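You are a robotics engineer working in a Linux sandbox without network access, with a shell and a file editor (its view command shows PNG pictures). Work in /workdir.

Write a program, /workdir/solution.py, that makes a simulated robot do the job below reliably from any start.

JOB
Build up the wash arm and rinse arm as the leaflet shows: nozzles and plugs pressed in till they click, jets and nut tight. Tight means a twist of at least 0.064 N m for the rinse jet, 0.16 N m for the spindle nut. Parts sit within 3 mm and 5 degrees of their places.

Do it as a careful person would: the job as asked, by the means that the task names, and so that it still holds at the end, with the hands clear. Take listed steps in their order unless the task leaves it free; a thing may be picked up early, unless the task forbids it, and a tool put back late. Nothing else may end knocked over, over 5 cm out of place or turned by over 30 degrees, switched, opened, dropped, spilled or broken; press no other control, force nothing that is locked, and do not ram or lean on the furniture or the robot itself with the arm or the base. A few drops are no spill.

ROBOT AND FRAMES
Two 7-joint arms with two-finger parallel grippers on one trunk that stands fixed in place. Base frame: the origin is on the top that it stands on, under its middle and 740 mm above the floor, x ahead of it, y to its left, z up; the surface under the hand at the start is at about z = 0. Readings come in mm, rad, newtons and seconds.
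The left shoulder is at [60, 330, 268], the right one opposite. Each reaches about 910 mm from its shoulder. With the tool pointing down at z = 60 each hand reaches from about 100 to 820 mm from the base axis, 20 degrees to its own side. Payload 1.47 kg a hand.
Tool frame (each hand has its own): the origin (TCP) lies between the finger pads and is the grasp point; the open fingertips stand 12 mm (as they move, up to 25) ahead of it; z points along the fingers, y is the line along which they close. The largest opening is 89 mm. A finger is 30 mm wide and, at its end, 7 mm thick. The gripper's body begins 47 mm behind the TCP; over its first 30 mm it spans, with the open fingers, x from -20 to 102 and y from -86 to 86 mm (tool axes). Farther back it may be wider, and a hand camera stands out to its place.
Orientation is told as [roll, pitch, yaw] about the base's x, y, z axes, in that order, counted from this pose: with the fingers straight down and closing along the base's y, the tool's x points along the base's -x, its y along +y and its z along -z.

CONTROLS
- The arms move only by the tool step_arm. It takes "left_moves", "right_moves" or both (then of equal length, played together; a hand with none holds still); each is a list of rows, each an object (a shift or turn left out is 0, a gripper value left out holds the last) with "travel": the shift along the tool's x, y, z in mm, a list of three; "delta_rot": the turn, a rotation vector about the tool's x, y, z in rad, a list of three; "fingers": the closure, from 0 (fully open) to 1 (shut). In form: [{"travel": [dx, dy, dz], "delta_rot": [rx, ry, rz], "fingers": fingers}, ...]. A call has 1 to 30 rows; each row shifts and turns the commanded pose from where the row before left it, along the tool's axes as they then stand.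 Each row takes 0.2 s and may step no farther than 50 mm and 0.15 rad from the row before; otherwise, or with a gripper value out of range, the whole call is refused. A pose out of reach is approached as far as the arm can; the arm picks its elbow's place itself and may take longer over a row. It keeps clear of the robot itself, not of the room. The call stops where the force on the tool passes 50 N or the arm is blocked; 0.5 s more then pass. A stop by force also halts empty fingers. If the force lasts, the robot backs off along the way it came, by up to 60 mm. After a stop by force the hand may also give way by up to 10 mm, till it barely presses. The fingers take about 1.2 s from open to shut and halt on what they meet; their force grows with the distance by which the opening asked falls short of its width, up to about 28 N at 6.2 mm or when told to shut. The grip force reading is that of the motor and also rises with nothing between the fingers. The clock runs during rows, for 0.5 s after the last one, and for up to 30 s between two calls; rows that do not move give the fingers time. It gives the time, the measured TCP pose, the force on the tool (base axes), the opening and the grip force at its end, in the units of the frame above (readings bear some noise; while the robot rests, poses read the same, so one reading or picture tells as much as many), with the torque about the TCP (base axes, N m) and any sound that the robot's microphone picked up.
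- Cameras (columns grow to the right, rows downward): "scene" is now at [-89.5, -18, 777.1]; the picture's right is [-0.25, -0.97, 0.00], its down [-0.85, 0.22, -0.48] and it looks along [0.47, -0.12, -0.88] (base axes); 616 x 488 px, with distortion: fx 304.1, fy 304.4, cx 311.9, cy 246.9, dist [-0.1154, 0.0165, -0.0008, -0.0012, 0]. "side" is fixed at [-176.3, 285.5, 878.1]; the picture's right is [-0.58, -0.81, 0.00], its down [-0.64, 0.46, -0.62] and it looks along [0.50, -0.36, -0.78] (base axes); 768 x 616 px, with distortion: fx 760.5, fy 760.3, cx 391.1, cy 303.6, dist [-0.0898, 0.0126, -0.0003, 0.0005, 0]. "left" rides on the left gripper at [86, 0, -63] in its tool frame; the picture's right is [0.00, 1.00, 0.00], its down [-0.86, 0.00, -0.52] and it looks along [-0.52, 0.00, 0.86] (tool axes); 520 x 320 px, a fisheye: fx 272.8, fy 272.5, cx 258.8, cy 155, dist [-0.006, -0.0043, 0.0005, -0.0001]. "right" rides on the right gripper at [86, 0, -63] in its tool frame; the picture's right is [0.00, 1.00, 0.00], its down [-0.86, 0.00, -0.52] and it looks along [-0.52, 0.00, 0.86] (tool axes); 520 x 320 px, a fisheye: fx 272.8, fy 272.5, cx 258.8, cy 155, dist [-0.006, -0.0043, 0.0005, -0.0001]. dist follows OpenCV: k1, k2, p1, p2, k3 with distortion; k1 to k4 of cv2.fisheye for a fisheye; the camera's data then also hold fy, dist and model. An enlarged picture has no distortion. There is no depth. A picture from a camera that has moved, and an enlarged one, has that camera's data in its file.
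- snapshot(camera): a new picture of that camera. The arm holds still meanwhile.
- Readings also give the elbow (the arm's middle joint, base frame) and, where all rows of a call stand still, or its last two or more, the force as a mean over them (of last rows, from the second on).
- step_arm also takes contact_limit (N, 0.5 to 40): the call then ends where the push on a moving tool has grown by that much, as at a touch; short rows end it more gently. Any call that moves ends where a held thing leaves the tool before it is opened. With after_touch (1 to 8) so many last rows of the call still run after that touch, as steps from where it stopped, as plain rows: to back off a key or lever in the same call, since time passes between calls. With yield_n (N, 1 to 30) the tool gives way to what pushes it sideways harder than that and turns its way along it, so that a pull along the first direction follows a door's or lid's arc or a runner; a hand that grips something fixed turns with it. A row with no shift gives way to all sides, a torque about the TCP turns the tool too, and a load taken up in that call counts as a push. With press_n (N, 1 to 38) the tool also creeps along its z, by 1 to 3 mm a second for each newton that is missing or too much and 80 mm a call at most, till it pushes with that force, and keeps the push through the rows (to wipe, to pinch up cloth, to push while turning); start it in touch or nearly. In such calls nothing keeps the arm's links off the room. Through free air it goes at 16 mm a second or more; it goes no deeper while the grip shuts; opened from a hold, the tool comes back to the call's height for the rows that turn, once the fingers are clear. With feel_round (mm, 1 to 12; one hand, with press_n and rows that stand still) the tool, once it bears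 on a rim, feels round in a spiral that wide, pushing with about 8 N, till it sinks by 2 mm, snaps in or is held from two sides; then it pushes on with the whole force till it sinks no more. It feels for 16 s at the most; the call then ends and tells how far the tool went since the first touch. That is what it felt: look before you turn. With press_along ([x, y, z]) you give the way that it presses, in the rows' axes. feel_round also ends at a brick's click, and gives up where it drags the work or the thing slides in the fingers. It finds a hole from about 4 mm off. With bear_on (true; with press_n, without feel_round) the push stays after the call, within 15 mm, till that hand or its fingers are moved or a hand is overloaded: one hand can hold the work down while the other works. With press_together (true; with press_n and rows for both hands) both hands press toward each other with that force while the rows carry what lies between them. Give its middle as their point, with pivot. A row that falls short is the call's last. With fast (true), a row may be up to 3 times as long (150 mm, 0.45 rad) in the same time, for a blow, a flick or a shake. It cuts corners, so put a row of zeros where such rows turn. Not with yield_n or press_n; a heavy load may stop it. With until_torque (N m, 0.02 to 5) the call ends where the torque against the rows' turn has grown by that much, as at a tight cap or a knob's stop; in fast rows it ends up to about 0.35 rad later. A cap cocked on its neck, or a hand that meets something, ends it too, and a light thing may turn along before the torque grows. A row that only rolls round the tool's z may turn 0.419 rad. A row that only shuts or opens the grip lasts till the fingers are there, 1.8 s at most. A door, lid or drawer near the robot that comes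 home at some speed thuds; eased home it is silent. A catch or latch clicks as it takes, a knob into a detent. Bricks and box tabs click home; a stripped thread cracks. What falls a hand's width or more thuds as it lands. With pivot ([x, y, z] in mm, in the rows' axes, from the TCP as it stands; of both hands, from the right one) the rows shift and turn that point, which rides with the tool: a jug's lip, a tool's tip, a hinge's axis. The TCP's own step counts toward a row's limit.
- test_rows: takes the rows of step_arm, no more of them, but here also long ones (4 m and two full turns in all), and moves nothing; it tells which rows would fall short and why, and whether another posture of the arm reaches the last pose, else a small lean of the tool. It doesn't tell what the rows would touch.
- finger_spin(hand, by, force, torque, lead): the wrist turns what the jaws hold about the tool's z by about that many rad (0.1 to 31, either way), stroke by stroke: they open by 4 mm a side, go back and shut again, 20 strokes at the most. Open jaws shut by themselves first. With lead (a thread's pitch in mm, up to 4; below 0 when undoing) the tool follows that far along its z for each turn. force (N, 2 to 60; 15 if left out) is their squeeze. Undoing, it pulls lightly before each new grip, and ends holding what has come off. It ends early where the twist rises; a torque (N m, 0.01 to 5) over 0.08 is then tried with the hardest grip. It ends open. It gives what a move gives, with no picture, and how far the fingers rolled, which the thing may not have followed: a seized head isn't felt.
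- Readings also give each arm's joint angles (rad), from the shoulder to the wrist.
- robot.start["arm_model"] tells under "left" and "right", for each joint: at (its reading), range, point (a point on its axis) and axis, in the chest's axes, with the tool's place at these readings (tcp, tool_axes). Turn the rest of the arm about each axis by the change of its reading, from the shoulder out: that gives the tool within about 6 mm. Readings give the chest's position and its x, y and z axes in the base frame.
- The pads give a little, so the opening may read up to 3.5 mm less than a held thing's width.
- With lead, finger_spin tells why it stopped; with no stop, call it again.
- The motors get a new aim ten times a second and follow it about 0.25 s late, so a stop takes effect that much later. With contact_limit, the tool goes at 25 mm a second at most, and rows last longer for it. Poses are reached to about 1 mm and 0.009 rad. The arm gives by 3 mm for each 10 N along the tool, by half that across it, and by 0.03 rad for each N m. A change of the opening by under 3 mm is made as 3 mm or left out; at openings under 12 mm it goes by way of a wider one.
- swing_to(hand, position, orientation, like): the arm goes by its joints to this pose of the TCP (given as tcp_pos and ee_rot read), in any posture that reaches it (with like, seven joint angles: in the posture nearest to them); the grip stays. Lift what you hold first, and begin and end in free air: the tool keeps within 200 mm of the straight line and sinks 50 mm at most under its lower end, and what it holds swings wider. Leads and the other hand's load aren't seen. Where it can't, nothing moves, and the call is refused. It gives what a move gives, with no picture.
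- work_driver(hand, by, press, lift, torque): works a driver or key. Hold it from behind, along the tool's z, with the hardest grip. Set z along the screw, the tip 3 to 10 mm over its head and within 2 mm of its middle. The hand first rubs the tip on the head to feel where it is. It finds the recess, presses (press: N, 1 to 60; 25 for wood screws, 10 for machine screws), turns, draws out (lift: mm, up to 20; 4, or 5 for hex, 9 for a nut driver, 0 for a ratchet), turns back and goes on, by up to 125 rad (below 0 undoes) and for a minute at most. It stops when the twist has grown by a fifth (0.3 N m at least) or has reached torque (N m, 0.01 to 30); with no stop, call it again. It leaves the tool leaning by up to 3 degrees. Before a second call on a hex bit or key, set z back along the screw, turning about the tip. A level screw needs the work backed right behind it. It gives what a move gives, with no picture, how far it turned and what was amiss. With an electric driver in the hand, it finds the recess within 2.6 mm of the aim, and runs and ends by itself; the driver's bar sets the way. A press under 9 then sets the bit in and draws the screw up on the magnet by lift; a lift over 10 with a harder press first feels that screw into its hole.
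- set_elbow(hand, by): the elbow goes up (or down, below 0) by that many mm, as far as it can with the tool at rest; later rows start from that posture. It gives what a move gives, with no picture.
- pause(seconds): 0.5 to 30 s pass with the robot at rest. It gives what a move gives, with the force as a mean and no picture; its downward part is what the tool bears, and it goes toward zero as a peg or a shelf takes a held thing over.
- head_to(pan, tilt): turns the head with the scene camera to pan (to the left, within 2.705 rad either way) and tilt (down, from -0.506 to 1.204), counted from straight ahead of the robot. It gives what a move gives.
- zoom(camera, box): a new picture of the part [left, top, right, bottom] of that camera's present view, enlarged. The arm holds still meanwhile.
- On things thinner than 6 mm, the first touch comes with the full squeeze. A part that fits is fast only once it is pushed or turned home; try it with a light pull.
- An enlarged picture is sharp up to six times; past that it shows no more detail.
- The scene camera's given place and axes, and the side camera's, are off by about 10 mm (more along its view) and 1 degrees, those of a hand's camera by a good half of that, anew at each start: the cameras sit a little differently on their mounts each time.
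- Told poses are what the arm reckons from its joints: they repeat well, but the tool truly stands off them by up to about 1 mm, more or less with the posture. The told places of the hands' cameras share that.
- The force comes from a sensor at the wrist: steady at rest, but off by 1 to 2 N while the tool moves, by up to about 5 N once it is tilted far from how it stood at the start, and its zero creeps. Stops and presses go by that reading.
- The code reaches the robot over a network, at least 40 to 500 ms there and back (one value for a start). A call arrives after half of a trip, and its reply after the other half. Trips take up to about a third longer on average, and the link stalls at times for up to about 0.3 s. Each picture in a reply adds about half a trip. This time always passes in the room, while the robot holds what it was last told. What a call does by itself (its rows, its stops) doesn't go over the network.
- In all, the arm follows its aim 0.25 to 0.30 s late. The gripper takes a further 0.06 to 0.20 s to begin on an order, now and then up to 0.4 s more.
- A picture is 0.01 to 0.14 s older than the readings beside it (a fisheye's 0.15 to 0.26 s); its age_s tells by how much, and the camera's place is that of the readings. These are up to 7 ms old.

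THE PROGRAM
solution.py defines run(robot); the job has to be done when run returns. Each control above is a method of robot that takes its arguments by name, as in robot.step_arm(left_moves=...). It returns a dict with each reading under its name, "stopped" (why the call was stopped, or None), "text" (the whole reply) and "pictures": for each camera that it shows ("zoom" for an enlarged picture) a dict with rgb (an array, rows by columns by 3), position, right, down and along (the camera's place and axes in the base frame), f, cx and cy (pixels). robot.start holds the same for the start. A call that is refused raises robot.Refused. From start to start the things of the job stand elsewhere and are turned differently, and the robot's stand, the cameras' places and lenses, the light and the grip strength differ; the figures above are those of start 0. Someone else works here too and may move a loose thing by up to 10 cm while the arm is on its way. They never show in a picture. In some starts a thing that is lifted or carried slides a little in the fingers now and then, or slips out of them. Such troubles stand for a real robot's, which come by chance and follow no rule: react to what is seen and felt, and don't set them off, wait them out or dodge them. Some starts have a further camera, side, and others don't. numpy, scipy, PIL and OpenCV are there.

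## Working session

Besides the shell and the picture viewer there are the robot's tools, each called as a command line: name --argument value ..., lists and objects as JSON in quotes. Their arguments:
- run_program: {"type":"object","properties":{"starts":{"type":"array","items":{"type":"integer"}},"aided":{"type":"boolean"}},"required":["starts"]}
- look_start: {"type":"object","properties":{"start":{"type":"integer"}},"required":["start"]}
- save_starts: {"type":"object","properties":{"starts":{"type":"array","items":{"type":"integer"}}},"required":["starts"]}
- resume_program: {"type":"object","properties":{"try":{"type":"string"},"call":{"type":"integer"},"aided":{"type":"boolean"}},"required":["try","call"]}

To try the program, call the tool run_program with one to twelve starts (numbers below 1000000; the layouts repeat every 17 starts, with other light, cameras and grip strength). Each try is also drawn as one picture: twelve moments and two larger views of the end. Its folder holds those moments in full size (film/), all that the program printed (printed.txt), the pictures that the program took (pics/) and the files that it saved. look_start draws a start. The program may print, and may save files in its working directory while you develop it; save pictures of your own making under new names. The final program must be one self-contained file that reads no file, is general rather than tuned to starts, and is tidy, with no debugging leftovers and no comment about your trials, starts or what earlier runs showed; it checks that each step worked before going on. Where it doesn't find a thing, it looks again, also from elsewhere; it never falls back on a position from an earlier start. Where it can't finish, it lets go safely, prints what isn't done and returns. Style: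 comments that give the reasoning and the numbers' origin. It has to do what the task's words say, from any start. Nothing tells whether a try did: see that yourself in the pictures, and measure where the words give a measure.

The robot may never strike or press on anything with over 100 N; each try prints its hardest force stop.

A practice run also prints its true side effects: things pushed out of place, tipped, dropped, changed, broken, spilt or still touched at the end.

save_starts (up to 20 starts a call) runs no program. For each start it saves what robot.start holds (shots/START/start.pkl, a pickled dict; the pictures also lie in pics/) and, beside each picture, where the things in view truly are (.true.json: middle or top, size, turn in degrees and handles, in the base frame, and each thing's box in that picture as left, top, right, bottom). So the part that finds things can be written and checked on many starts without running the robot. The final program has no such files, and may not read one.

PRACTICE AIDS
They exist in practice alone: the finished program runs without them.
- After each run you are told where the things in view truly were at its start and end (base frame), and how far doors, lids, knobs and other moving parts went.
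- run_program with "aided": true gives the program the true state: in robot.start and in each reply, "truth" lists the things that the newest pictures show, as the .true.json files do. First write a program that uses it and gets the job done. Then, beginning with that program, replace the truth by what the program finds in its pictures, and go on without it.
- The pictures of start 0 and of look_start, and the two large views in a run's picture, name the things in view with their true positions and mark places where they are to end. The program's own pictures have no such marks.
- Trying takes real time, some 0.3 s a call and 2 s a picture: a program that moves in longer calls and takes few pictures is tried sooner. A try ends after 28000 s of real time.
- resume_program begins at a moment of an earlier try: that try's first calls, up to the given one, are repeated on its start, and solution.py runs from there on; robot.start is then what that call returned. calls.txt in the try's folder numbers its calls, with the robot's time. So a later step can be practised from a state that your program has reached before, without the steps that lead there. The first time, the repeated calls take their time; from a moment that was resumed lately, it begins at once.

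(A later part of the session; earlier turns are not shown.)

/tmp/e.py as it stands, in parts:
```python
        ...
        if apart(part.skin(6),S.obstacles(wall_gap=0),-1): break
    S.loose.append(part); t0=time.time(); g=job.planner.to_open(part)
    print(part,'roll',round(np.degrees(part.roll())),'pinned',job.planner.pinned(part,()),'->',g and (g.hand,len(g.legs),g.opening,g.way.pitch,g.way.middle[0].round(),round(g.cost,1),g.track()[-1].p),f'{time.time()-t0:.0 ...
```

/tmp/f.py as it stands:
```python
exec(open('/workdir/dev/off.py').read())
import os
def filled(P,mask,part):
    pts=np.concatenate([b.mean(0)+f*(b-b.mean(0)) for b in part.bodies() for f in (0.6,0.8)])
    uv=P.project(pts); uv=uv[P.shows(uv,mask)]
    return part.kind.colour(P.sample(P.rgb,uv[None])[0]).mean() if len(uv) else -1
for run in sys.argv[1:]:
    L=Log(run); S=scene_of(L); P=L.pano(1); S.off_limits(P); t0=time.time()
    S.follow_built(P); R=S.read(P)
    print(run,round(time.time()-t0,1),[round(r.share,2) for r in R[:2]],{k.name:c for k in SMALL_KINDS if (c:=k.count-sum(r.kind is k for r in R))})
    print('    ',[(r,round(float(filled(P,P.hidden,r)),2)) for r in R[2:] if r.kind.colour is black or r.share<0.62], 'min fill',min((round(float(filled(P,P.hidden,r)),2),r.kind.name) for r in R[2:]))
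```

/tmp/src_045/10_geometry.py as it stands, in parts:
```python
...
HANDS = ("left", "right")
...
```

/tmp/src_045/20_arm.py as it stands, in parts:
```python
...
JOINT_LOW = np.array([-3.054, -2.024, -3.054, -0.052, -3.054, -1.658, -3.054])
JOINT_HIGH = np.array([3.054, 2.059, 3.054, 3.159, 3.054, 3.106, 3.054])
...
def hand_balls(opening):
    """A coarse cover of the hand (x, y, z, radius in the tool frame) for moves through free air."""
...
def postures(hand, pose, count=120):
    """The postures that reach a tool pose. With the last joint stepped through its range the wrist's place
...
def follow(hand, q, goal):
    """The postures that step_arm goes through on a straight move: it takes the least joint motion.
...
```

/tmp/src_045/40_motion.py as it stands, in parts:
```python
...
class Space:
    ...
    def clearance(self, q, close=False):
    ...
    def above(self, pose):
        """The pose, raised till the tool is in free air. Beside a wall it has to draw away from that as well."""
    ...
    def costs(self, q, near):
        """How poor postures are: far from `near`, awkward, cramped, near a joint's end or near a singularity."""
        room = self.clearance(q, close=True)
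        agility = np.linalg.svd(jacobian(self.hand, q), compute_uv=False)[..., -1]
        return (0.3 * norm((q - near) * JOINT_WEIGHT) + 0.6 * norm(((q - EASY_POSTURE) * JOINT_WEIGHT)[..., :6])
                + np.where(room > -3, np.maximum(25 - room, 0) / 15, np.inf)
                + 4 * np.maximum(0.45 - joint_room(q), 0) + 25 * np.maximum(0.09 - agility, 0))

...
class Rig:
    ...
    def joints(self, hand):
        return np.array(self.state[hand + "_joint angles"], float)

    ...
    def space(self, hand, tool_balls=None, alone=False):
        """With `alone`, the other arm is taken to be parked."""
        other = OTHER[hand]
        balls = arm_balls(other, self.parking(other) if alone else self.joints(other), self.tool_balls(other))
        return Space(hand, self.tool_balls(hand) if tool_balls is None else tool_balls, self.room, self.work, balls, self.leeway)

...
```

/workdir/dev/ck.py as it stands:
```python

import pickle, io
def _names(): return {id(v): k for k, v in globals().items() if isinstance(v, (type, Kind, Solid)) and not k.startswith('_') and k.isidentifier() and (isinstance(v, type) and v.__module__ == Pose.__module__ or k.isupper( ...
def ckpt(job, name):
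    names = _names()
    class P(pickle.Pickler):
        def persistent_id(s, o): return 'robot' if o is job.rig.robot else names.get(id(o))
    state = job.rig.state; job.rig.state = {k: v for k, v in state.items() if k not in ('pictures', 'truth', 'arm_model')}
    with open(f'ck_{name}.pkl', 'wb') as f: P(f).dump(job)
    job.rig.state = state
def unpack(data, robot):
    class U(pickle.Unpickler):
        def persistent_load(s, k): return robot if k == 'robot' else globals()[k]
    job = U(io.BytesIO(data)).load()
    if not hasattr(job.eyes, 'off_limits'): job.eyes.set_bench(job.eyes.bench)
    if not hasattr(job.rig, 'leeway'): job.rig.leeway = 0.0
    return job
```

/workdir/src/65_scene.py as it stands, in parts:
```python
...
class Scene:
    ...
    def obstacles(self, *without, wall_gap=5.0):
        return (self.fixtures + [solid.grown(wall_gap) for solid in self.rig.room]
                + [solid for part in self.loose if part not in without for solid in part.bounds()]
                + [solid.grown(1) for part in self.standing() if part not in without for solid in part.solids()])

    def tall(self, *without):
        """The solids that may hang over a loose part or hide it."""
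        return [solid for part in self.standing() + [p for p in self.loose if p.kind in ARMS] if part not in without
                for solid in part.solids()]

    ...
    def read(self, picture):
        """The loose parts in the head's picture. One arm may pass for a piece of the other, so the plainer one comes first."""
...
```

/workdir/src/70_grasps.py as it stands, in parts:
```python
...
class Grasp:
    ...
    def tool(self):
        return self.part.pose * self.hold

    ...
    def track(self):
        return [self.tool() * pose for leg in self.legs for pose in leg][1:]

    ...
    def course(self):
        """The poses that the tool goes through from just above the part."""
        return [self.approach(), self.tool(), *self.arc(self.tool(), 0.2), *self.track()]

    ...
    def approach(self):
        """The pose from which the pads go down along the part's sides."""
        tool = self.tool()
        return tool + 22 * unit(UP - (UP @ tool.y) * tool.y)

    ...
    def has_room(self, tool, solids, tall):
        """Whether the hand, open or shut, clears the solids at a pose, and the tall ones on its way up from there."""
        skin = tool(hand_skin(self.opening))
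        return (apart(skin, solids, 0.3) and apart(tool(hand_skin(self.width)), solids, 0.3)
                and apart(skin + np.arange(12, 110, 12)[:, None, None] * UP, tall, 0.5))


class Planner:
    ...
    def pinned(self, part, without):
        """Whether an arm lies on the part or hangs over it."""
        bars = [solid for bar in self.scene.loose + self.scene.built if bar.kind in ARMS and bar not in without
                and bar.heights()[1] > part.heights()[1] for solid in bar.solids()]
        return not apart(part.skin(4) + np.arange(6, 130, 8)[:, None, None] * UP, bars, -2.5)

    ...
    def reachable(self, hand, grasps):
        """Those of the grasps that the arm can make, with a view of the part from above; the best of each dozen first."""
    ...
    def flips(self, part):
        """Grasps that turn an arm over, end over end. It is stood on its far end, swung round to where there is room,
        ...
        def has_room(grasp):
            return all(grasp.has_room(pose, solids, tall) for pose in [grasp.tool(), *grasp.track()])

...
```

```bash
cd /workdir && python3 - <<'P'
s=open('/tmp/e.py').read()
i=s.index("    S.loose.append(part); t0")
s=s[:i]+'''    S.loose.append(part); t0=time.time(); P=job.planner
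    if P.pinned(part,()): continue
    F=P.flips(part); solids,tall=S.obstacles(part),S.tall(part); R=[g for g in F if all(g.has_room(p,solids,tall) for p in [g.tool(),*g.track()])]
    ok={h:[g for g in P.reachable(h,iter(R))] for h in HANDS}
    print(part,'holds',sorted({(g.way.middle[0].round(),g.way.pitch) for g in F}),'flips',len(F),'room',len(R),{h:len(v) for h,v in ok.items()},f'{time.time()-t0:.0f}s',flush=True)
    if len(sys.argv)>4:
      for h in HANDS:
        out=[]
        for g in R[:12]:
            sp=job.rig.space(h,hand_balls(g.opening),alone=True); poses=[sp.above(g.approach()),*g.course()]
            q=postures(h,poses[2]); q=q[(np.abs(q[:, 0]) < 2.6) & (np.abs(q[:, 2]) < 2.4) & (q[:, 3] > 0.55)]; best=(0,'-')
            if len(q): q=q[np.argsort(sp.costs(q,job.rig.joints(h)))[:60:6]]
            for q0 in q:
                for k,p in enumerate(poses[3:]):
                    path=follow(h,q0,p)
                    if path is None: why='J%d'%(np.argmin(np.minimum(q0-JOINT_LOW,JOINT_HIGH-q0))+1); break
                    if sp.clearance(path,True).min()<-5: why='C'; break
                    q0=path[-1]
                else: why='ok'
                best=max(best,(k,why))
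            out.append('%d%s'%best)
        print('    ',h,out)
'''
open('/tmp/f.py','w').write(s.replace("np.float64","float"))
P
(OMP_NUM_THREADS=1 python3 /tmp/f.py wash 180 12 v > /tmp/a0.txt 2>&1 & OMP_NUM_THREADS=1 python3 /tmp/f.py rinse 180 16 v > /tmp/a1.txt 2>&1; wait); cat /tmp/a0.txt /tmp/a1.txt | sed 's/np.float64//g'
```

```text
wash[342.5 146.5  46.8] t180 a125 s1.00 holds [((-160.0), -45), ((-160.0), -30), ((-160.0), 30), ((160.0), -45), ((160.0), -30), ((160.0), 30)] flips 24 room 24 {'left': 0, 'right': 0} 5s
     left ['1J4', '1J4', '0C', '6C', '3C', '5J1', '1J4', '1J4', '1J4', '1J4', '1J4', '1J4']
     right ['0-', '0-', '0-', '4J7', '4J6', '4J4', '0-', '0-', '0-', '0-', '0-', '0-']
wash[291.1 -59.   47.6] t180 a-59 s1.00 holds [((-160.0), -45), ((-160.0), -30), ((-160.0), 30), ((160.0), -45), ((160.0), -30), ((160.0), 30)] flips 18 room 9 {'left': 0, 'right': 0} 2s
     left ['2J5', '2J5', '0-', '2J5', '2J5', '0-', '0-', '0-', '0-']
     right ['21J7', '20C', '6J7', '14J4', '14J4', '0C', '6J6', '6J7', '6J6']
wash[469.7  17.7  43. ] t180 a-110 s1.00 holds [((-160.0), -30), ((-160.0), 30), ((160.0), -45), ((160.0), -30), ((160.0), 30)] flips 17 room 16 {'left': 0, 'right': 0} 3s
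     left ['5J7', '5J7', '5J4', '5J7', '5J4', '5J7', '5J4', '13J7', '13J4', '2C', '11J7', '12C']
     right ['0-', '0-', '0-', '0-', '0-', '0-', '0-', '4J6', '4J7', '4J4', '4J6', '4J7']
wash[497.1   5.7  29. ] t180 a-103 s1.00 holds [((160.0), -45), ((160.0), -30), ((160.0), 30)] flips 9 room 5 {'left': 0, 'right': 0} 1s
     left ['1C', '1C', '1C', '0-', '1C']
     right ['4J7', '4J6', '4J7', '4J4', '4J7']
wash[192.7  37.3  48.7] t180 a110 s1.00 holds [((-160.0), -45), ((-160.0), -30), ((-160.0), 30), ((160.0), -45), ((160.0), -30), ((160.0), 30)] flips 27 room 27 {'left': 0, 'right': 0} 5s
     left ['0-', '0-', '0-', '0-', '0-', '0-', '0-', '0-', '0-', '4C', '5J3', '0-']
     right ['0C', '0C', '0C', '0C', '0C', '0C', '0C', '0C', '0C', '5J7', '4J4', '0C']
wash[ 291.6 -221.    47.6] t180 a-25 s1.00 holds [((-160.0), -45), ((-160.0), -30), ((-160.0), 30), ((160.0), -45), ((160.0), -30), ((160.0), 30)] flips 33 room 15 {'left': 0, 'right': 0} 3s
     left ['0C', '0C', '0C', '0C', '0C', '0C', '0C', '0C', '0C', '0C', '0C', '0C']
     right ['0C', '0C', '0C', '0C', '0C', '0C', '0C', '0C', '0C', '0C', '0C', '0C']
wash[521. 146.  29.] t180 a-90 s1.00 holds [((-160.0), -45), ((-160.0), -30), ((-160.0), 30), ((160.0), -30), ((160.0), 30)] flips 26 room 26 {'left': 0, 'right': 0} 5s
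     left ['5J7', '5J4', '0C', '5J7', '5J7', '5J4', '5J4', '0C', '0C', '5J7', '5J4', '6C']
     right ['0-', '0-', '0-', '0-', '0-', '0-', '0-', '0-', '0-', '0-', '0-', '3J4']
wash[278.5 111.   47.6] t180 a-95 s1.00 holds [((-160.0), -45), ((-160.0), -30), ((-160.0), 30), ((160.0), -45), ((160.0), -30), ((160.0), 30)] flips 27 room 22 {'left': 0, 'right': 0} 5s
     left ['6C', '5J7', '3J5', '5J7', '3J5', '6J6', '6J6', '3C', '6C', '4J7', '3C', '3C']
     right ['3J6', '0-', '0-', '0-', '0-', '0-', '0-', '3J6', '3J6', '4J4', '3J6', '3J6']
wash[212.7 145.2  46.8] t180 a-27 s1.00 holds [((-160.0), -45), ((-160.0), -30), ((-160.0), 30), ((160.0), -45), ((160.0), -30), ((160.0), 30)] flips 27 room 21 {'left': 0, 'right': 0} 3s
     left ['5J3', '6J2', '5J3', '0C', '0C', '0C', '0C', '0C', '5J3', '6J2', '0C', '0C']
     right ['5J6', '5J7', '5J6', '0C', '0C', '0C', '0C', '0C', '5J6', '5J7', '0C', '0C']
wash[304.2  64.7  46.8] t180 a150 s1.00 holds [((-160.0), -45), ((-160.0), -30), ((-160.0), 30), ((160.0), -45), ((160.0), -30), ((160.0), 30)] flips 18 room 15 {'left': 0, 'right': 0} 3s
     left ['0C', '0C', '0C', '0C', '0C', '0C', '0C', '0C', '0C', '0C', '0C', '6J2']
     right ['0C', '0C', '0C', '0C', '0C', '0C', '0C', '0C', '0C', '0C', '0C', '5C']
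wash[ 192.2 -192.6   47.6] t180 a159 s1.00 holds [((-160.0), -45), ((-160.0), -30), ((-160.0), 30)] flips 9 room 0 {'left': 0, 'right': 0} 0s
     left []
     right []
wash[ 277.7 -196.    47.6] t180 a40 s1.00 holds [((-160.0), -45), ((-160.0), -30), ((-160.0), 30)] flips 6 room 6 {'left': 0, 'right': 0} 1s
     left ['0C', '0C', '0-', '0C', '0C', '0-']
     right ['0-', '0-', '0-', '0-', '0-', '0-']
rinse[199.8 102.4  29. ] t180 a-140 s1.00 holds [((-115.0), -30), ((-115.0), 30)] flips 6 room 0 {'left': 0, 'right': 0} 0s
     left []
     right []
rinse[469.5  18.   35.1] t180 a-110 s1.00 holds [((-115.0), -60), ((-115.0), -45), ((-115.0), -30), ((-115.0), 30)] flips 4 room 4 {'left': 0, 'right': 0} 1s
     left ['6J4', '6J4', '6J4', '6J4']
     right ['0-', '0-', '0-', '0-']
rinse[496.8   6.   25. ] t180 a-103 s1.00 holds [((-115.0), -30), ((-115.0), 30), ((115.0), -45), ((115.0), -30), ((115.0), 30)] flips 22 room 16 {'left': 0, 'right': 0} 4s
     left ['8J6', '9J4', '8J7', '9J4', '5J7', '5J7', '0-', '0-', '5J4', '5J4', '15C', '15C']
     right ['4J6', '4J6', '4J7', '4J7', '0-', '0-', '5J4', '5J4', '0-', '0-', '4J6', '4J7']
rinse[ 478.7 -235.    17. ] t180 a77 s1.00 holds [((115.0), -60), ((115.0), -45), ((115.0), -30), ((115.0), 30)] flips 28 room 22 {'left': 0, 'right': 0} 5s
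     left ['3J4', '4J4', '3J4', '3J7', '3J4', '3J4', '3J7', '3J7', '3J4', '3J4', '3J4', '4J4']
     right ['13J6', '13J6', '13J4', '13J4', '10J4', '22ok', '10C', '10J7', '13J4', '10J7', '22ok', '14J4']
rinse[192.4  37.7  25. ] t180 a110 s1.00 holds [((-115.0), -60), ((-115.0), -45), ((-115.0), -30), ((-115.0), 30), ((115.0), -60), ((115.0), -45), ((115.0), -30), ((115.0), 30)] flips 40 room 33 {'left': 0, 'right': 0} 6s
     left ['4C', '3C', '6J3', '6J3', '0-', '0-', '0-', '0-', '4C', '3C', '0-', '0-']
     right ['5C', '5C', '4J7', '6J6', '0C', '0C', '0C', '0C', '5C', '5C', '0C', '0C']
rinse[520.7 146.3  25. ] t180 a-90 s1.00 holds [((-115.0), -60), ((-115.0), -45), ((-115.0), -30), ((-115.0), 30), ((115.0), -60), ((115.0), -45), ((115.0), -30), ((115.0), 30)] flips 36 room 31 {'left': 0, 'right': 0} 7s
     left ['6C', '6C', '6C', '6C', '6J2', '6J2', '6J4', '6J4', '6C', '6C', '6J4', '6J4']
     right ['3J4', '3J7', '3J4', '3J7', '4J4', '4J4', '0-', '0-', '3J4', '3J4', '0-', '0-']
rinse[278.3 111.4  29. ] t180 a-95 s1.00 holds [((-115.0), -60), ((-115.0), -45), ((-115.0), -30), ((-115.0), 30), ((115.0), -60), ((115.0), -45), ((115.0), -30), ((115.0), 30)] flips 36 room 29 {'left': 0, 'right': 0} 6s
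     left ['5J7', '3J5', '9C', '6C', '4C', '3J5', '6J7', '5C', '5J7', '13J6', '3J5', '6J7']
     right ['0-', '4J2', '0-', '4J7', '5J6', '0-', '3J7', '0-', '0-', '0-', '0-', '3J7']
rinse[ 192.  -192.3   25. ] t180 a159 s1.00 holds [((-115.0), -30), ((115.0), -45), ((115.0), -30), ((115.0), 30)] flips 17 room 11 {'left': 0, 'right': 0} 2s
     left ['0C', '0C', '0C', '0C', '0C', '0C', '0C', '0C', '0C', '0C', '0C']
     right ['0C', '0C', '0C', '0C', '0C', '0C', '0C', '0C', '0C', '0C', '0C']
```

```bash
cd /workdir; ls src dev; wc -l src/*.py; cat dev/final.sh; cat dev/build.sh
```

```text
dev:
arms.py
base0.py
build.sh
cal0.py
calls.py
cam.py
ck.py
cover.py
dims.py
drops.py
ev.py
final.sh
kin.py
mock.py
mos.py
mount0.pkl
off.py
pics.py
r_full.py
r_short.py
r_simple.py
r_toss.py
r_washdrop.py
rect.py
resume.sh
show.py
snaps.py
sub.py
surv.py
t.sh
toss.py
tr.sh
trace.py
v0.py
wall.py
where.py
xp.py
xq.py

src:
00_head.py
10_geometry.py
20_arm.py
30_bench.py
35_parts.py
40_motion.py
50_vision.py
60_looking.py
65_scene.py
70_grasps.py
75_handling.py
80_job.py
90_main.py
    10 src/00_head.py
   202 src/10_geometry.py
   146 src/20_arm.py
    17 src/30_bench.py
   219 src/35_parts.py
   349 src/40_motion.py
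   365 src/50_vision.py
   178 src/60_looking.py
   251 src/65_scene.py
   429 src/70_grasps.py
   348 src/75_handling.py
   352 src/80_job.py
     4 src/90_main.py
  2870 total
#!/bin/bash
# the tidy program: src without the #DEV lines
cd /workdir && python3 - <<'P'
import glob,re,ast
s=''.join(l for f in sorted(glob.glob('src/*.py')) for l in open(f) if '#DEV' not in l)
s=re.sub(r'\n{4,}','\n\n\n',s)
s=re.sub(r'\n+(# -{20,})',r'\n\n\n\1',s).rstrip('\n')+'\n'
ast.parse(s); open('solution.py','w').write(s)
P
#!/bin/bash
# usage: dev/build.sh runfile   (src + tracing + runfile; #DEV prints go to trace.txt)
cd /workdir && cat src/*.py | sed -E '/#DEV/s/\bprint\(/say(/' > solution.py && cat dev/trace.py dev/ck.py dev/drops.py "$1" >> solution.py && python3 -c "import ast;ast.parse(open('solution.py').read())"
```

```bash
cd /workdir; cat src/70_grasps.py
```

```text
# ---------------------------------------------------------------- planning grasps

# The tool's pitches at which a part is put down. Below -60 and above 34 degrees the hand's body meets the table.
PITCHES = (0, -15, 15, -30, 30, 34, -40, -48, -56, -60)
PAD_SPOTS = np.stack(np.meshgrid(np.arange(-14, 14.1, 0.5), [0], np.arange(-20, 4, 0.5)), -1).reshape(-1, 3)
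PAD_GAP = 0.6       # between the pads' corners and the table, or a wall that a part lies against
WASH_ZONE, RINSE_ZONE = np.array([72, 245]), np.array([200, 80])        # where the fitted arms bar the way to the table
NEAREST_SPOT = 170      # nearer to the robot, its own arms hide the table from the head


class Way:
    """How a part is to be gripped and put down. The fingers take it by a `band`, or by its two ends where that is
    None. It is put down with the tool at `pitch` and its axis at `tilt` from upright. On its seat the pads end
    `pad_gap` above the band's lower edge; else the table is the limit."""

    def __init__(self, kind, band, pitch, tilt=0, pad_gap=None):
        self.pitch, self.tilt, self.by_ends = pitch, tilt, band is None
        ends = kind.points[:, 2]
        x, z, half, self.width = band or (0, (ends.min() + ends.max()) / 2, 4.0, float(np.ptp(ends)))
        self.middle = np.array([x, 0.0, z])
        self.line = half * (UP if self.by_ends else self.axes(0)[2])        # of contact, in the tool frame
        self.room = half - pad_gap if pad_gap else rest_on(kind, about_y(np.radians(tilt)), [0, 0], 0)(self.middle)[2] - PAD_GAP
        self.cost = 0.01 * abs(pitch) + 0.5 * (band != kind.bands[0]) + abs(x) / 300
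        self.rolls = (0, 1.7, 3.4) if pad_gap and kind in (JET, NUT) else (0,)     # a thread is begun with half a turn
        self.least = 0.38       # the share of the line that has to be on the pads
        self.give = 7.0         # how much less than the width the opening may read, as the pads are soft

    def axes(self, spin):
        """The tool's axes in the part's frame."""
        return aim(spin, 0, self.tilt) if self.by_ends else aim(spin, self.pitch + self.tilt)

    def grasp(self, part, spin, opening, *limits):
        """The grasp that has the line of contact well inside the pads, or None where too little of it is on them.
        Each of the limits is a direction in the tool frame, and how far the pads may stand out that way from the line's middle."""
        tip = tip_depth(self.width)
        spots = PAD_SPOTS + [0, 0, tip]
        for way, room in limits + ((-aim(0, self.pitch)[2], self.room),):
            reach = max(np.abs(way[:2]) @ [FINGER_HALF, gape / 2 + 7] + way[2] * tip_depth(gape) for gape in (self.width, opening))
            spots = spots[spots @ way >= reach - room]
        points = spots[:, None] + np.linspace(-1, 1, 9)[:, None] * self.line
        inside = np.minimum(FINGER_HALF - np.abs(points[..., 0]), tip - points[..., 2])
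        covered = ramp(inside, 0, 3).mean(1)
        worth = covered + 0.02 * np.minimum(inside[:, 4], 9) - 0.002 * np.abs(spots[:, 0])
        if not len(spots) or covered[worth.argmax()] < self.least:
            return None
        axes = self.axes(spin)
        return Grasp(part, Pose(self.middle - axes @ spots[worth.argmax()], axes), self, opening, self.cost + 2 * (1.2 - worth.max()))


class WallWay(Way):
    """For a part that has rolled against a wall. The pads close along the wall, on the part's ends, and set it straight
    as they shut. With the hand leaning away from the wall, they reach only about half way over the ends."""

    def __init__(self, part, wall, tilt):
        along = unit(np.cross(UP, wall.outward(part.pose.p))) @ part.pose.R
        self.skew = shortest_turn(UP, along * np.copysign(1, along[2]))
        super().__init__(part.kind, None, 0, tilt)
        self.width, self.least = round(2 * float(np.abs((part.kind.points - self.middle) @ along).max()), 1), 0.13

    def axes(self, spin):
        return self.skew @ super().axes(spin)


class BarWay(Way):
    """For a loose arm that lies in any way. The pads stand upright beside its bar, and may roll it as they shut."""

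    def __init__(self, part, reach, pitch):
        band, roll = part.kind.band_at(reach), part.roll()
        self.skew = turn([-roll, 0, 0])
        super().__init__(part.kind, band, pitch)
        self.width = round(band.width * abs(np.cos(roll)) + 2 * band.half * abs(np.sin(roll)), 1)
        self.give += self.width - 2 * band.half

    def axes(self, spin):
        return self.skew @ super().axes(spin)


class Grasp:
    """`hold` is the tool's pose in the part's frame. The fingers come to it with an `opening`."""

    def __init__(self, part, hold, way, opening, cost):
        self.part, self.hold, self.way, self.opening, self.cost = part, hold, way, opening, cost
        self.width, self.axes, self.hand = way.width, hold.R, None      # the axes stay as planned if the part slides
        self.swing_to = None        # the heading that a fitted arm is to be given with this grasp
        self.legs = []              # the lists of poses through which a loose part is to be dragged, seen from the tool

    def tool(self):
        return self.part.pose * self.hold

    def dragging(self, *legs, cost=0.0):
        """The same grasp, for dragging the part. Each leg is a list of poses that begins with the part at rest."""
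        grasp = Grasp(self.part, self.hold, self.way, self.opening, self.cost + cost)
        grasp.legs = [[self.tool().inverse() * pose for pose in leg] for leg in legs]
        return grasp

    def track(self):
        return [self.tool() * pose for leg in self.legs for pose in leg][1:]

    def arc(self, tool, step):
        """The poses through which the tool swings a fitted arm about the spindle, at most `step` rad apart."""
        swing = 0 if self.swing_to is None else wrap(self.swing_to - heading(self.part.pose.x))
        count = int(np.ceil(abs(swing) / step)) * (abs(swing) > 0.012)
        return [tool.turned(about_z(a), self.part.pose.p) for a in np.linspace(0, swing, count + 1)[1:]]

    def course(self):
        """The poses that the tool goes through from just above the part."""
        return [self.approach(), self.tool(), *self.arc(self.tool(), 0.2), *self.track()]

    def at(self, goal):
        """The poses that the tool takes up with the part in its goal."""
        return [goal * self.hold * Pose([0, 0, 0], about_z(roll)) for roll in self.way.rolls]

    def approach(self):
        """The pose from which the pads go down along the part's sides."""
        tool = self.tool()
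        return tool + 22 * unit(UP - (UP @ tool.y) * tool.y)

    def load(self):
        balls = self.part.kind.balls
        return np.c_[self.hold.local(balls[:, :3]), balls[:, 3]]

    def has_room(self, tool, solids, tall):
        """Whether the hand, open or shut, clears the solids at a pose, and the tall ones on its way up from there."""
        skin = tool(hand_skin(self.opening))
        return (apart(skin, solids, 0.3) and apart(tool(hand_skin(self.width)), solids, 0.3)
                and apart(skin + np.arange(12, 110, 12)[:, None, None] * UP, tall, 0.5))


class Planner:
    """Finds how a part can be taken and where it can be put down. Nothing moves."""

    def __init__(self, rig, scene):
        self.rig, self.scene = rig, scene
        self.comfort = np.inf       # the most that a posture may cost
        self.whim = 0.0             # chance is added to the costs when a step is tried again, so that it goes another way
        self.failed = []            # the hands and tool poses with which a part wasn't taken or put down after all

    def posture_cost(self, space, poses):
        if any(hand == space.hand and norm(old.p - pose.p) < 12 and norm(turn_of(old.R.T @ pose.R)) < 0.3
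               for hand, old in self.failed for pose in poses):
            return np.inf
        cost = space.entry(poses, self.rig.joints(space.hand))[1]
        return cost + self.whim * self.rig.rng.random() if cost < self.comfort else np.inf

    def pinned(self, part, without):
        """Whether an arm lies on the part or hangs over it."""
        bars = [solid for bar in self.scene.loose + self.scene.built if bar.kind in ARMS and bar not in without
                and bar.heights()[1] > part.heights()[1] for solid in bar.solids()]
        return not apart(part.skin(4) + np.arange(6, 130, 8)[:, None, None] * UP, bars, -2.5)

    def grasps(self, part, ways, without=()):
        """The grasps with which a part can be lifted."""
        return iter(()) if self.pinned(part, without) else self.holds(part, ways, without)

    def holds(self, part, ways, without=()):
        """The grasps that the things round a part leave room for, the most upright first."""
        wall = self.scene.wall_by(part)
        solids, tall = self.scene.obstacles(part, *without, wall_gap=0.2 if wall else 5.0), self.scene.tall(part, *without)
        level_spin = np.degrees(heading(part.pose.R.T @ np.cross(UP, part.pose.z))) + 90
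        options = []
        for way in ways:
            step = 2.5 if isinstance(way, WallWay) else 15
            for k, spin in enumerate((0, 180) if part.kind in ARMS else level_spin + np.arange(0, 360, step)):
                tool = part.pose.R @ way.axes(spin)
                lean, roll = np.degrees([np.arccos(np.clip(-tool[2, 2], -1, 1)), np.arcsin(min(abs(tool[2, 1]), 1))])
                if lean < 67 and roll < 32:
                    options.append((0.01 * lean + 0.025 * roll + 0.05 * (k % 2), way, spin))
        for cost, way, spin in sorted(options, key=lambda option: option[0] + option[1].cost):
            if grasp := self.fitting(part, way, spin, solids, tall, wall):
                grasp.cost += cost
                yield grasp

    def fitting(self, part, way, spin, solids, tall, wall):
        """The deepest grasp that there is room for; the last one tried leaves a finger on the mat's edge."""
        axes, middle = part.pose.R @ way.axes(spin), part.pose(way.middle)
        height = middle[2] - max(part.heights()[0], self.scene.floor(part.pose.p)) - PAD_GAP
        beside = [[(-wall.outward(middle) @ axes, wall.distance(middle) - clear)] for clear in (4, PAD_GAP)] if wall else [[]]
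        for lift in (0, 2, 4, 6, MAT_TOP):
            for spare, limits in product((12, 6), beside):
                grasp = way.grasp(part, spin, way.width + spare, (-axes[2], height - lift), *limits)
                if (grasp and grasp.has_room(grasp.tool(), solids, tall) and apart(grasp.approach()(hand_skin(grasp.opening)), solids, 1)
                        and all(apart(grasp.hold(hand_skin(gape)), part.kind.core, 0.2) for gape in (way.width + 1, grasp.opening))):
                    grasp.cost += 0.06 * (12 - spare)
                    return grasp
        return None

    def reachable(self, hand, grasps):
        """Those of the grasps that the arm can make, with a view of the part from above; the best of each dozen first."""
        while batch := list(islice(grasps, 12)):
            for grasp in batch:
                space = self.rig.space(hand, hand_balls(grasp.opening), alone=True)
                hover, target = space.above(grasp.approach()), grasp.tool()([0, 0, 20])
                grasp.hand = hand
                grasp.cost += 0.5 * self.posture_cost(space, [hover, *grasp.course()])
                grasp.cost += 2 * (not apart(np.linspace(target, hover(CAMERA_AT), 30), self.scene.tall(grasp.part), 8))
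            yield from sorted((grasp for grasp in batch if grasp.cost < np.inf), key=lambda grasp: grasp.cost)

    def placings(self, grasp, goals, alone=True):
        """Those of a part's goal poses that the hand can put it in, the best first."""
        space = self.rig.space(grasp.hand, np.r_[hand_balls(grasp.width), grasp.load()], alone)
        solids, tall = self.scene.obstacles(grasp.part), self.scene.tall(grasp.part)
        if not alone:
            other = OTHER[grasp.hand]
            solids += [s.moved(self.rig.pose(other)).grown(8) for s in finger_solids(self.rig.opening(other)) + BODY_SOLIDS]
        costs = [self.posture_cost(space, [space.above(goal * grasp.hold), *grasp.at(goal)])
                 if grasp.has_room(goal * grasp.hold, solids, tall) else np.inf for goal in goals]
        return [goals[i] for i in np.argsort(costs) if costs[i] < np.inf]

    def still_fits(self, grasp, goal):
        """Whether the hand can go straight on to within 3 mm of a goal, now that the part has slid in it."""
        tool, hand = goal * grasp.hold + 3 * UP, grasp.hand
        return (grasp.has_room(tool, self.scene.obstacles(grasp.part), self.scene.tall(grasp.part))
                and self.rig.space(hand).line(self.rig.joints(hand), [tool + 30 * UP, tool]) is not None)

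    def ways_to(self, seat):
        """The ways of putting a part on its seat that the spindle and the other parts leave room for."""
        kind, ways = seat.kind, []
        solids, tall = self.scene.obstacles(seat.part, *self.scene.loose), self.scene.tall(seat.part, *self.scene.loose)
        for pitch in (0,) if seat.base.kind in ARMS or kind is NUT else PITCHES:
            way = Way(kind, kind.bands[0], pitch, pad_gap=seat.pad_gap)
            grasp = way.grasp(None, 0, kind.width + 12)
            if grasp and any(grasp.has_room(goal * grasp.hold, solids, tall) for goal in seat.goals()):
                ways.append(way)
        return ways

    def ways_aside(self, part, upright):
        """A part that stands on its head is let go 20 degrees short of lying, and tips the rest of the way itself;
        that leaves room for a better grip. A jet would tip back from 24 degrees on, so it is given less."""
        kind, wall = part.kind, self.scene.wall_by(part)
        if upright:
            return [Way(kind, band, pitch) for band in kind.bands for pitch in PITCHES]
        if len(kind.bands) == 1 or kind in ARMS:
            return []
        along_wall = wall and abs(part.pose.z @ unit(np.cross(UP, wall.outward(part.pose.p)))) > np.cos(np.radians(28))
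        lying = 90 if part.tilt() < 150 else 103 if kind is JET else 110
        return ([Way(kind, band, pitch, tilt) for band in kind.bands for pitch in PITCHES for tilt in (lying, -lying)]
                + [Way(kind, None, 0, tilt) for tilt in (90, -90)]
                + [WallWay(part, wall, tilt) for tilt in (90, -90) if along_wall])

    def to_seat(self, part, seat, without=()):
        """A grasp with which the part can be put on its seat as it lies, or None."""
        ways = self.ways_to(seat)
        for hand in seat.hands(self.scene.hands_for(part.pose.p)):
            failed = []
            for grasp in self.reachable(hand, (g for g in self.grasps(part, ways, without) if g.way not in failed)):
                if grasp.way not in failed:
                    if self.placings(grasp, seat.goals()):
                        return grasp
                    failed.append(grasp.way)
        return None

    def spots(self, part, wish):
        """Free, level places for a part, near `wish` and outside the arms' zones, the best first, each with a heading."""
        scene, kind = self.scene, part.kind
        grid = np.stack(np.meshgrid(np.arange(-230, 161, 15), np.arange(-450, 451, 15), [0]), -1).reshape(-1, 3)
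        places = scene.eyes.bench(grid)
        solids = [solid for solid in scene.obstacles(part) if solid not in scene.fixtures[-2:]]
        found = []
        for yaw in np.arange(6) * np.pi / 6 if kind in ARMS else [0]:
            balls = places[:, None] + kind.balls[:, :3] @ about_z(yaw).T
            floors = scene.floor(balls[:, :, None] + (kind.balls[0, 3] + 6) * np.array([toward(k * np.pi / 3) for k in range(6)]))
            balls[..., 2] = floors.max((1, 2))[:, None] + 6
            room = gap(balls, solids).min(1) - kind.balls[0, 3]
            offset = np.abs(scene.manifold.pose.local(balls)[..., :2])
            barred = (offset < WASH_ZONE).all(-1) | (offset < RINSE_ZONE).all(-1) & (kind in (JET, TOP_WASHER, NUT))
            cost = norm(level(places - wish)) / 350 - np.minimum(room, 45) / 25 + 0.5 * (floors[:, 0, 0] != MAT_TOP)
            usable = (np.ptp(floors, axis=(1, 2)) == 0) & (floors[:, 0, 0] <= MAT_TOP) & (room > 10) & ~barred.any(1)
            usable &= (balls[..., 0] > NEAREST_SPOT).all(1)
            found += [(cost[i], places[i] + floors[i, 0, 0] * UP, yaw) for i in np.flatnonzero(usable & (norm(level(places - part.pose.p)) > 40))]
        kept = []
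        for _, place, yaw in sorted(found, key=lambda entry: entry[0]):
            if all(norm(place - other) > 45 for other, _ in kept):
                kept.append((place, yaw))
                yield kept[-1]

    def put_aside(self, grasp, wish, useful):
        """A pose at a free spot that the hand can put the part in and that is `useful`, or None."""
        kind, way = grasp.part.kind, grasp.way
        for place, along in islice(self.spots(grasp.part, wish), 10):
            yaws = np.degrees(along) + np.array([0, 180]) if kind in ARMS else range(0, 360, 30)
            goals = [rest_on(kind, aim(yaw, way.pitch) @ grasp.axes.T, place, place[2]) for yaw in yaws]
            for goal in self.placings(grasp, goals)[:4 if way.tilt else 1]:
                if useful(Part(kind, goal, close=True)):
                    return goal
        return None

    def to_spot(self, part, upright, wish, useful, without=()):
        """A grasp and a goal pose that bring the part to a free spot, upright or on its side; or None."""
        for hand in self.scene.hands_for(part.pose.p):
            failed = []
            for grasp in self.reachable(hand, (g for g in self.grasps(part, self.ways_aside(part, upright), without) if g.way not in failed)):
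                if grasp.way not in failed:
                    if goal := self.put_aside(grasp, wish, useful):
                        return grasp, goal
                    failed.append(grasp.way)
                if len(failed) == 3:
                    break
        return None

    def can_take(self, part, ways, hands, *without):
        return any(next(self.reachable(hand, islice(self.grasps(part, ways, without), 12)), None) for hand in hands)

    def better_place(self, part, wish, useful, without=()):
        """The next move toward having the part upright at a `useful` spot. Where it can't be stood up from where
        it lies, or only with the arm twisted up, it is first laid down where it can."""
        def can_stand(laid):
            axes = shortest_turn(laid.pose.z, level(laid.pose.z)) @ laid.pose.R
            laid.pose = rest_on(laid.kind, axes, laid.pose.p, laid.heights()[0])
            return self.can_take(laid, self.ways_aside(laid, True), self.scene.hands_for(laid.pose.p), part)

        for self.comfort in (4.0, np.inf):
            if plan := self.to_spot(part, True, wish, useful, without) or self.to_spot(part, False, part.pose.p, can_stand, without):
                break
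        self.comfort = np.inf
        return plan

    def barriers(self, part):
        """What a part can't be dragged through. An arm rides over whatever is lower than the manifold's boss."""
        arm = part.kind in ARMS
        return [solid for solid in self.scene.obstacles(part, *self.scene.loose * arm, wall_gap=0)
                if solid.top() > (36 if arm else part.heights()[0] + 4)]

    def strokes(self, part):
        """Level shifts that take a part to a roomier place and run it into nothing, the best first.
        An arm's hub needs room for the whole hand."""
        arm, skin, middle, solids = part.kind in ARMS, part.skin(8), part.pose.p, self.barriers(part)
        shifts = np.array([length * toward(heading(part.pose.x) + k * np.pi / 8) for k in range(16)
                           for length in ((60, 110, 170) if arm else (35,))])
        free = gap(skin + (shifts[:, None] * np.arange(1, 9)[:, None] / 8)[:, :, None], solids).min((1, 2))
        usable = (free > min(gap(skin, solids).min(), 4) - 1) & ((middle + shifts)[:, 0] > min(middle[0], NEAREST_SPOT))
        gain = np.diff(np.minimum(gap(middle + np.array([0 * shifts, shifts]), solids), 130 if arm else 40), axis=0)[0]
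        worth = (gain - 0.2 * norm(shifts) - 0.3 * arm * np.abs(shifts @ np.cross(UP, part.pose.x))
                 + 15 * self.whim * self.rig.rng.random(len(shifts)))
        return [shifts[i] for i in np.argsort(-worth) if usable[i]]

    def pulls(self, part):
        """Grasps on a loose arm's bar that draw it along, the gripped end ahead and raised over what lies in its way."""
        rise = UP * (3 if self.pinned(part, ()) else 25)
        ways = [BarWay(part, side * reach, pitch) for reach in np.arange(48, part.kind.radius - 10, 30)
                for side in (1, -1) for pitch in (0, -30, 30)]
        for stroke, hold in product(self.strokes(part), list(self.holds(part, ways))):
            if (hold.tool().p - part.pose.p) @ unit(stroke) > -15:
                yield hold.dragging([hold.tool() + shift for shift in (0, rise, *(rise + stroke * k / 5 for k in range(1, 6)))])

    def shoves(self, part, strokes, above=0.0):
        """Poses of the shut fingers from which they push a part along: 3 mm behind it, at least 4 mm below its top,
        and above some share of its height."""
        (low, high), body = part.heights(), np.concatenate(part.bodies())
        heights = np.arange(low + 2 + above * (high - low), high - 4, 2)
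        for stroke, pitch, spin, z in product(strokes, (0, -30, 30, -50), (90, 270, 0, 180), heights):
            ahead, axes = unit(level(stroke)), aim(np.degrees(heading(stroke)) + spin, pitch)
            skin = hand_skin(0) @ axes.T
            ends = skin[skin[:, 2] < skin[:, 2].min() + high - z]
            middle = part.pose(part.kind.bulk * UP)
            back = (ends - ends.mean(0)) @ ahead, (middle - body) @ ahead
            tool = Pose(level(middle - ends.mean(0)) - (back[0].max() + back[1].max() + 3) * ahead + (z - skin[:, 2].min()) * UP, axes)
            grasp = Grasp(part, part.pose.inverse() * tool, Way(part.kind, Band(0, 0, 0, 0), pitch), 0, 0.01 * abs(pitch) + 0.05 * (z - low))
            yield grasp.dragging([tool + (stroke + 3 * ahead) * k / 5 for k in range(6)])

    def flips(self, part):
        """Grasps that turn an arm over, end over end. It is stood on its far end, swung round to where there is room,
        and tipped by 25 degrees; the table then turns it between the pads as it is laid down. The rinse arm tips with the
        hand, but the wash arm hangs plumb. The hand draws it a little meanwhile, so that the foot never has to be pushed."""
        kind, barriers = part.kind, self.barriers(part)
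        clutter = [solid for solid in self.scene.obstacles(part) if solid.top() > MAT_TOP]
        ways = [BarWay(part, side * (kind.radius - 40), pitch) for side in (1, -1) for pitch in (-60, -45, -30, 30)]
        found = []
        for hold in self.grasps(part, ways):
            tool, grip = hold.tool(), part.pose(hold.way.middle)
            foot = part.pose(hold.way.middle * [-kind.radius / abs(hold.way.middle[0]), 1, 1])
            length, raising = norm(grip - foot), turn_of(shortest_turn(grip - foot, UP))
            stand = [tool] + [tool.turned(turn(raising * k / 6), foot) + (10 + 5 * k) * UP for k in range(7)]
            for swing in np.arange(-6, 7) * np.pi / 6 if tool.z @ level(foot - grip) > 0 else ():
                axis = about_z(swing) @ unit(raising)
                way, tip = np.cross(axis, UP), np.radians(25)
                strip = level(foot) + np.arange(60, 1.1 * length + 40, 10)[:, None] * way + 20 * UP
                if gap(strip, barriers).min() < 40 or strip[len(strip) // 2, 0] < NEAREST_SPOT:
                    continue
                swung = [stand[-1].turned(about_z(swing * k / 6), foot) for k in range(1, 7)]
                tipped = turn(tip * axis) @ swung[-1].R
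                righting = turn_of(shortest_turn(tipped[:, 2], -UP))
                lay = []
                for share, angle in zip(np.linspace(0, 1, 9), np.linspace(tip * (kind is RINSE_ARM), np.arccos(30 / length), 9)):
                    axes = turn(share * righting) @ tipped
                    point = level(foot) + length * (1.1 * np.sin(angle) * way + np.cos(angle) * UP) + 15 * UP
                    lay.append(Pose(point - axes @ tool.local(grip), axes))
                found.append(hold.dragging(stand + swung + [lay[0] + (foot[2] + 25) * UP], lay,
                                           cost=0.2 * abs(swing) + 3 * np.mean(gap(strip, clutter) < 30)))
        return sorted(found, key=lambda grasp: grasp.cost)

    def to_open(self, part):
        """A grasp that helps a part out of a place or attitude in which it can't be picked up, or None.
        An arm on its side is pushed over by the top of its hub."""
        solids, tall = self.scene.obstacles(part), self.scene.tall(part)

        def has_room(grasp):
            return all(grasp.has_room(pose, solids, tall) for pose in [grasp.tool(), *grasp.track()])

        if part.kind in ARMS:
            roll = np.degrees(abs(part.roll()))
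            over = self.flips(part) if roll > 150 else self.shoves(part, [10 * UP - 45 * part.pose.z] * (70 < roll < 110), 0.65)
            options = [over, self.pulls(part)]
        else:
            options = [self.shoves(part, self.strokes(part))]
        for grasps in options:
            grasps = list(islice(filter(has_room, grasps), 120))
            for hand in self.scene.hands_for(part.pose.p):
                if grasp := next(self.reachable(hand, iter(grasps)), None):
                    return grasp
        return None

    def on_bar(self, hand, bar, reach, axes):
        """The best grasp with which a fitted arm can be swung into line with some axes, or None. It is `reach` along
        the arm from the spindle, with the pads 14 mm down its sides."""
        kind = bar.kind
        band = kind.band_at(reach, 7)
        solids, tall = self.scene.obstacles(bar), self.scene.tall(bar, *bar.carried)
        grasps = []
        for spin in (0, 180):
            for pitch in (0, -20, 20):
                grasp = Way(kind, band, pitch, pad_gap=0.1).grasp(bar, spin, band.width + 20)
                grasp.swing_to = heading(axes[:, 0])
                # Its camera, which stands far out, is best turned away from the other hand.
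                grasp.cost += 0.8 * (grasp.hold.x[0] * reach < 0)
                if grasp.has_room(grasp.tool(), solids, tall):
                    grasps.append(grasp)
        return next(self.reachable(hand, iter(grasps)), None)
```

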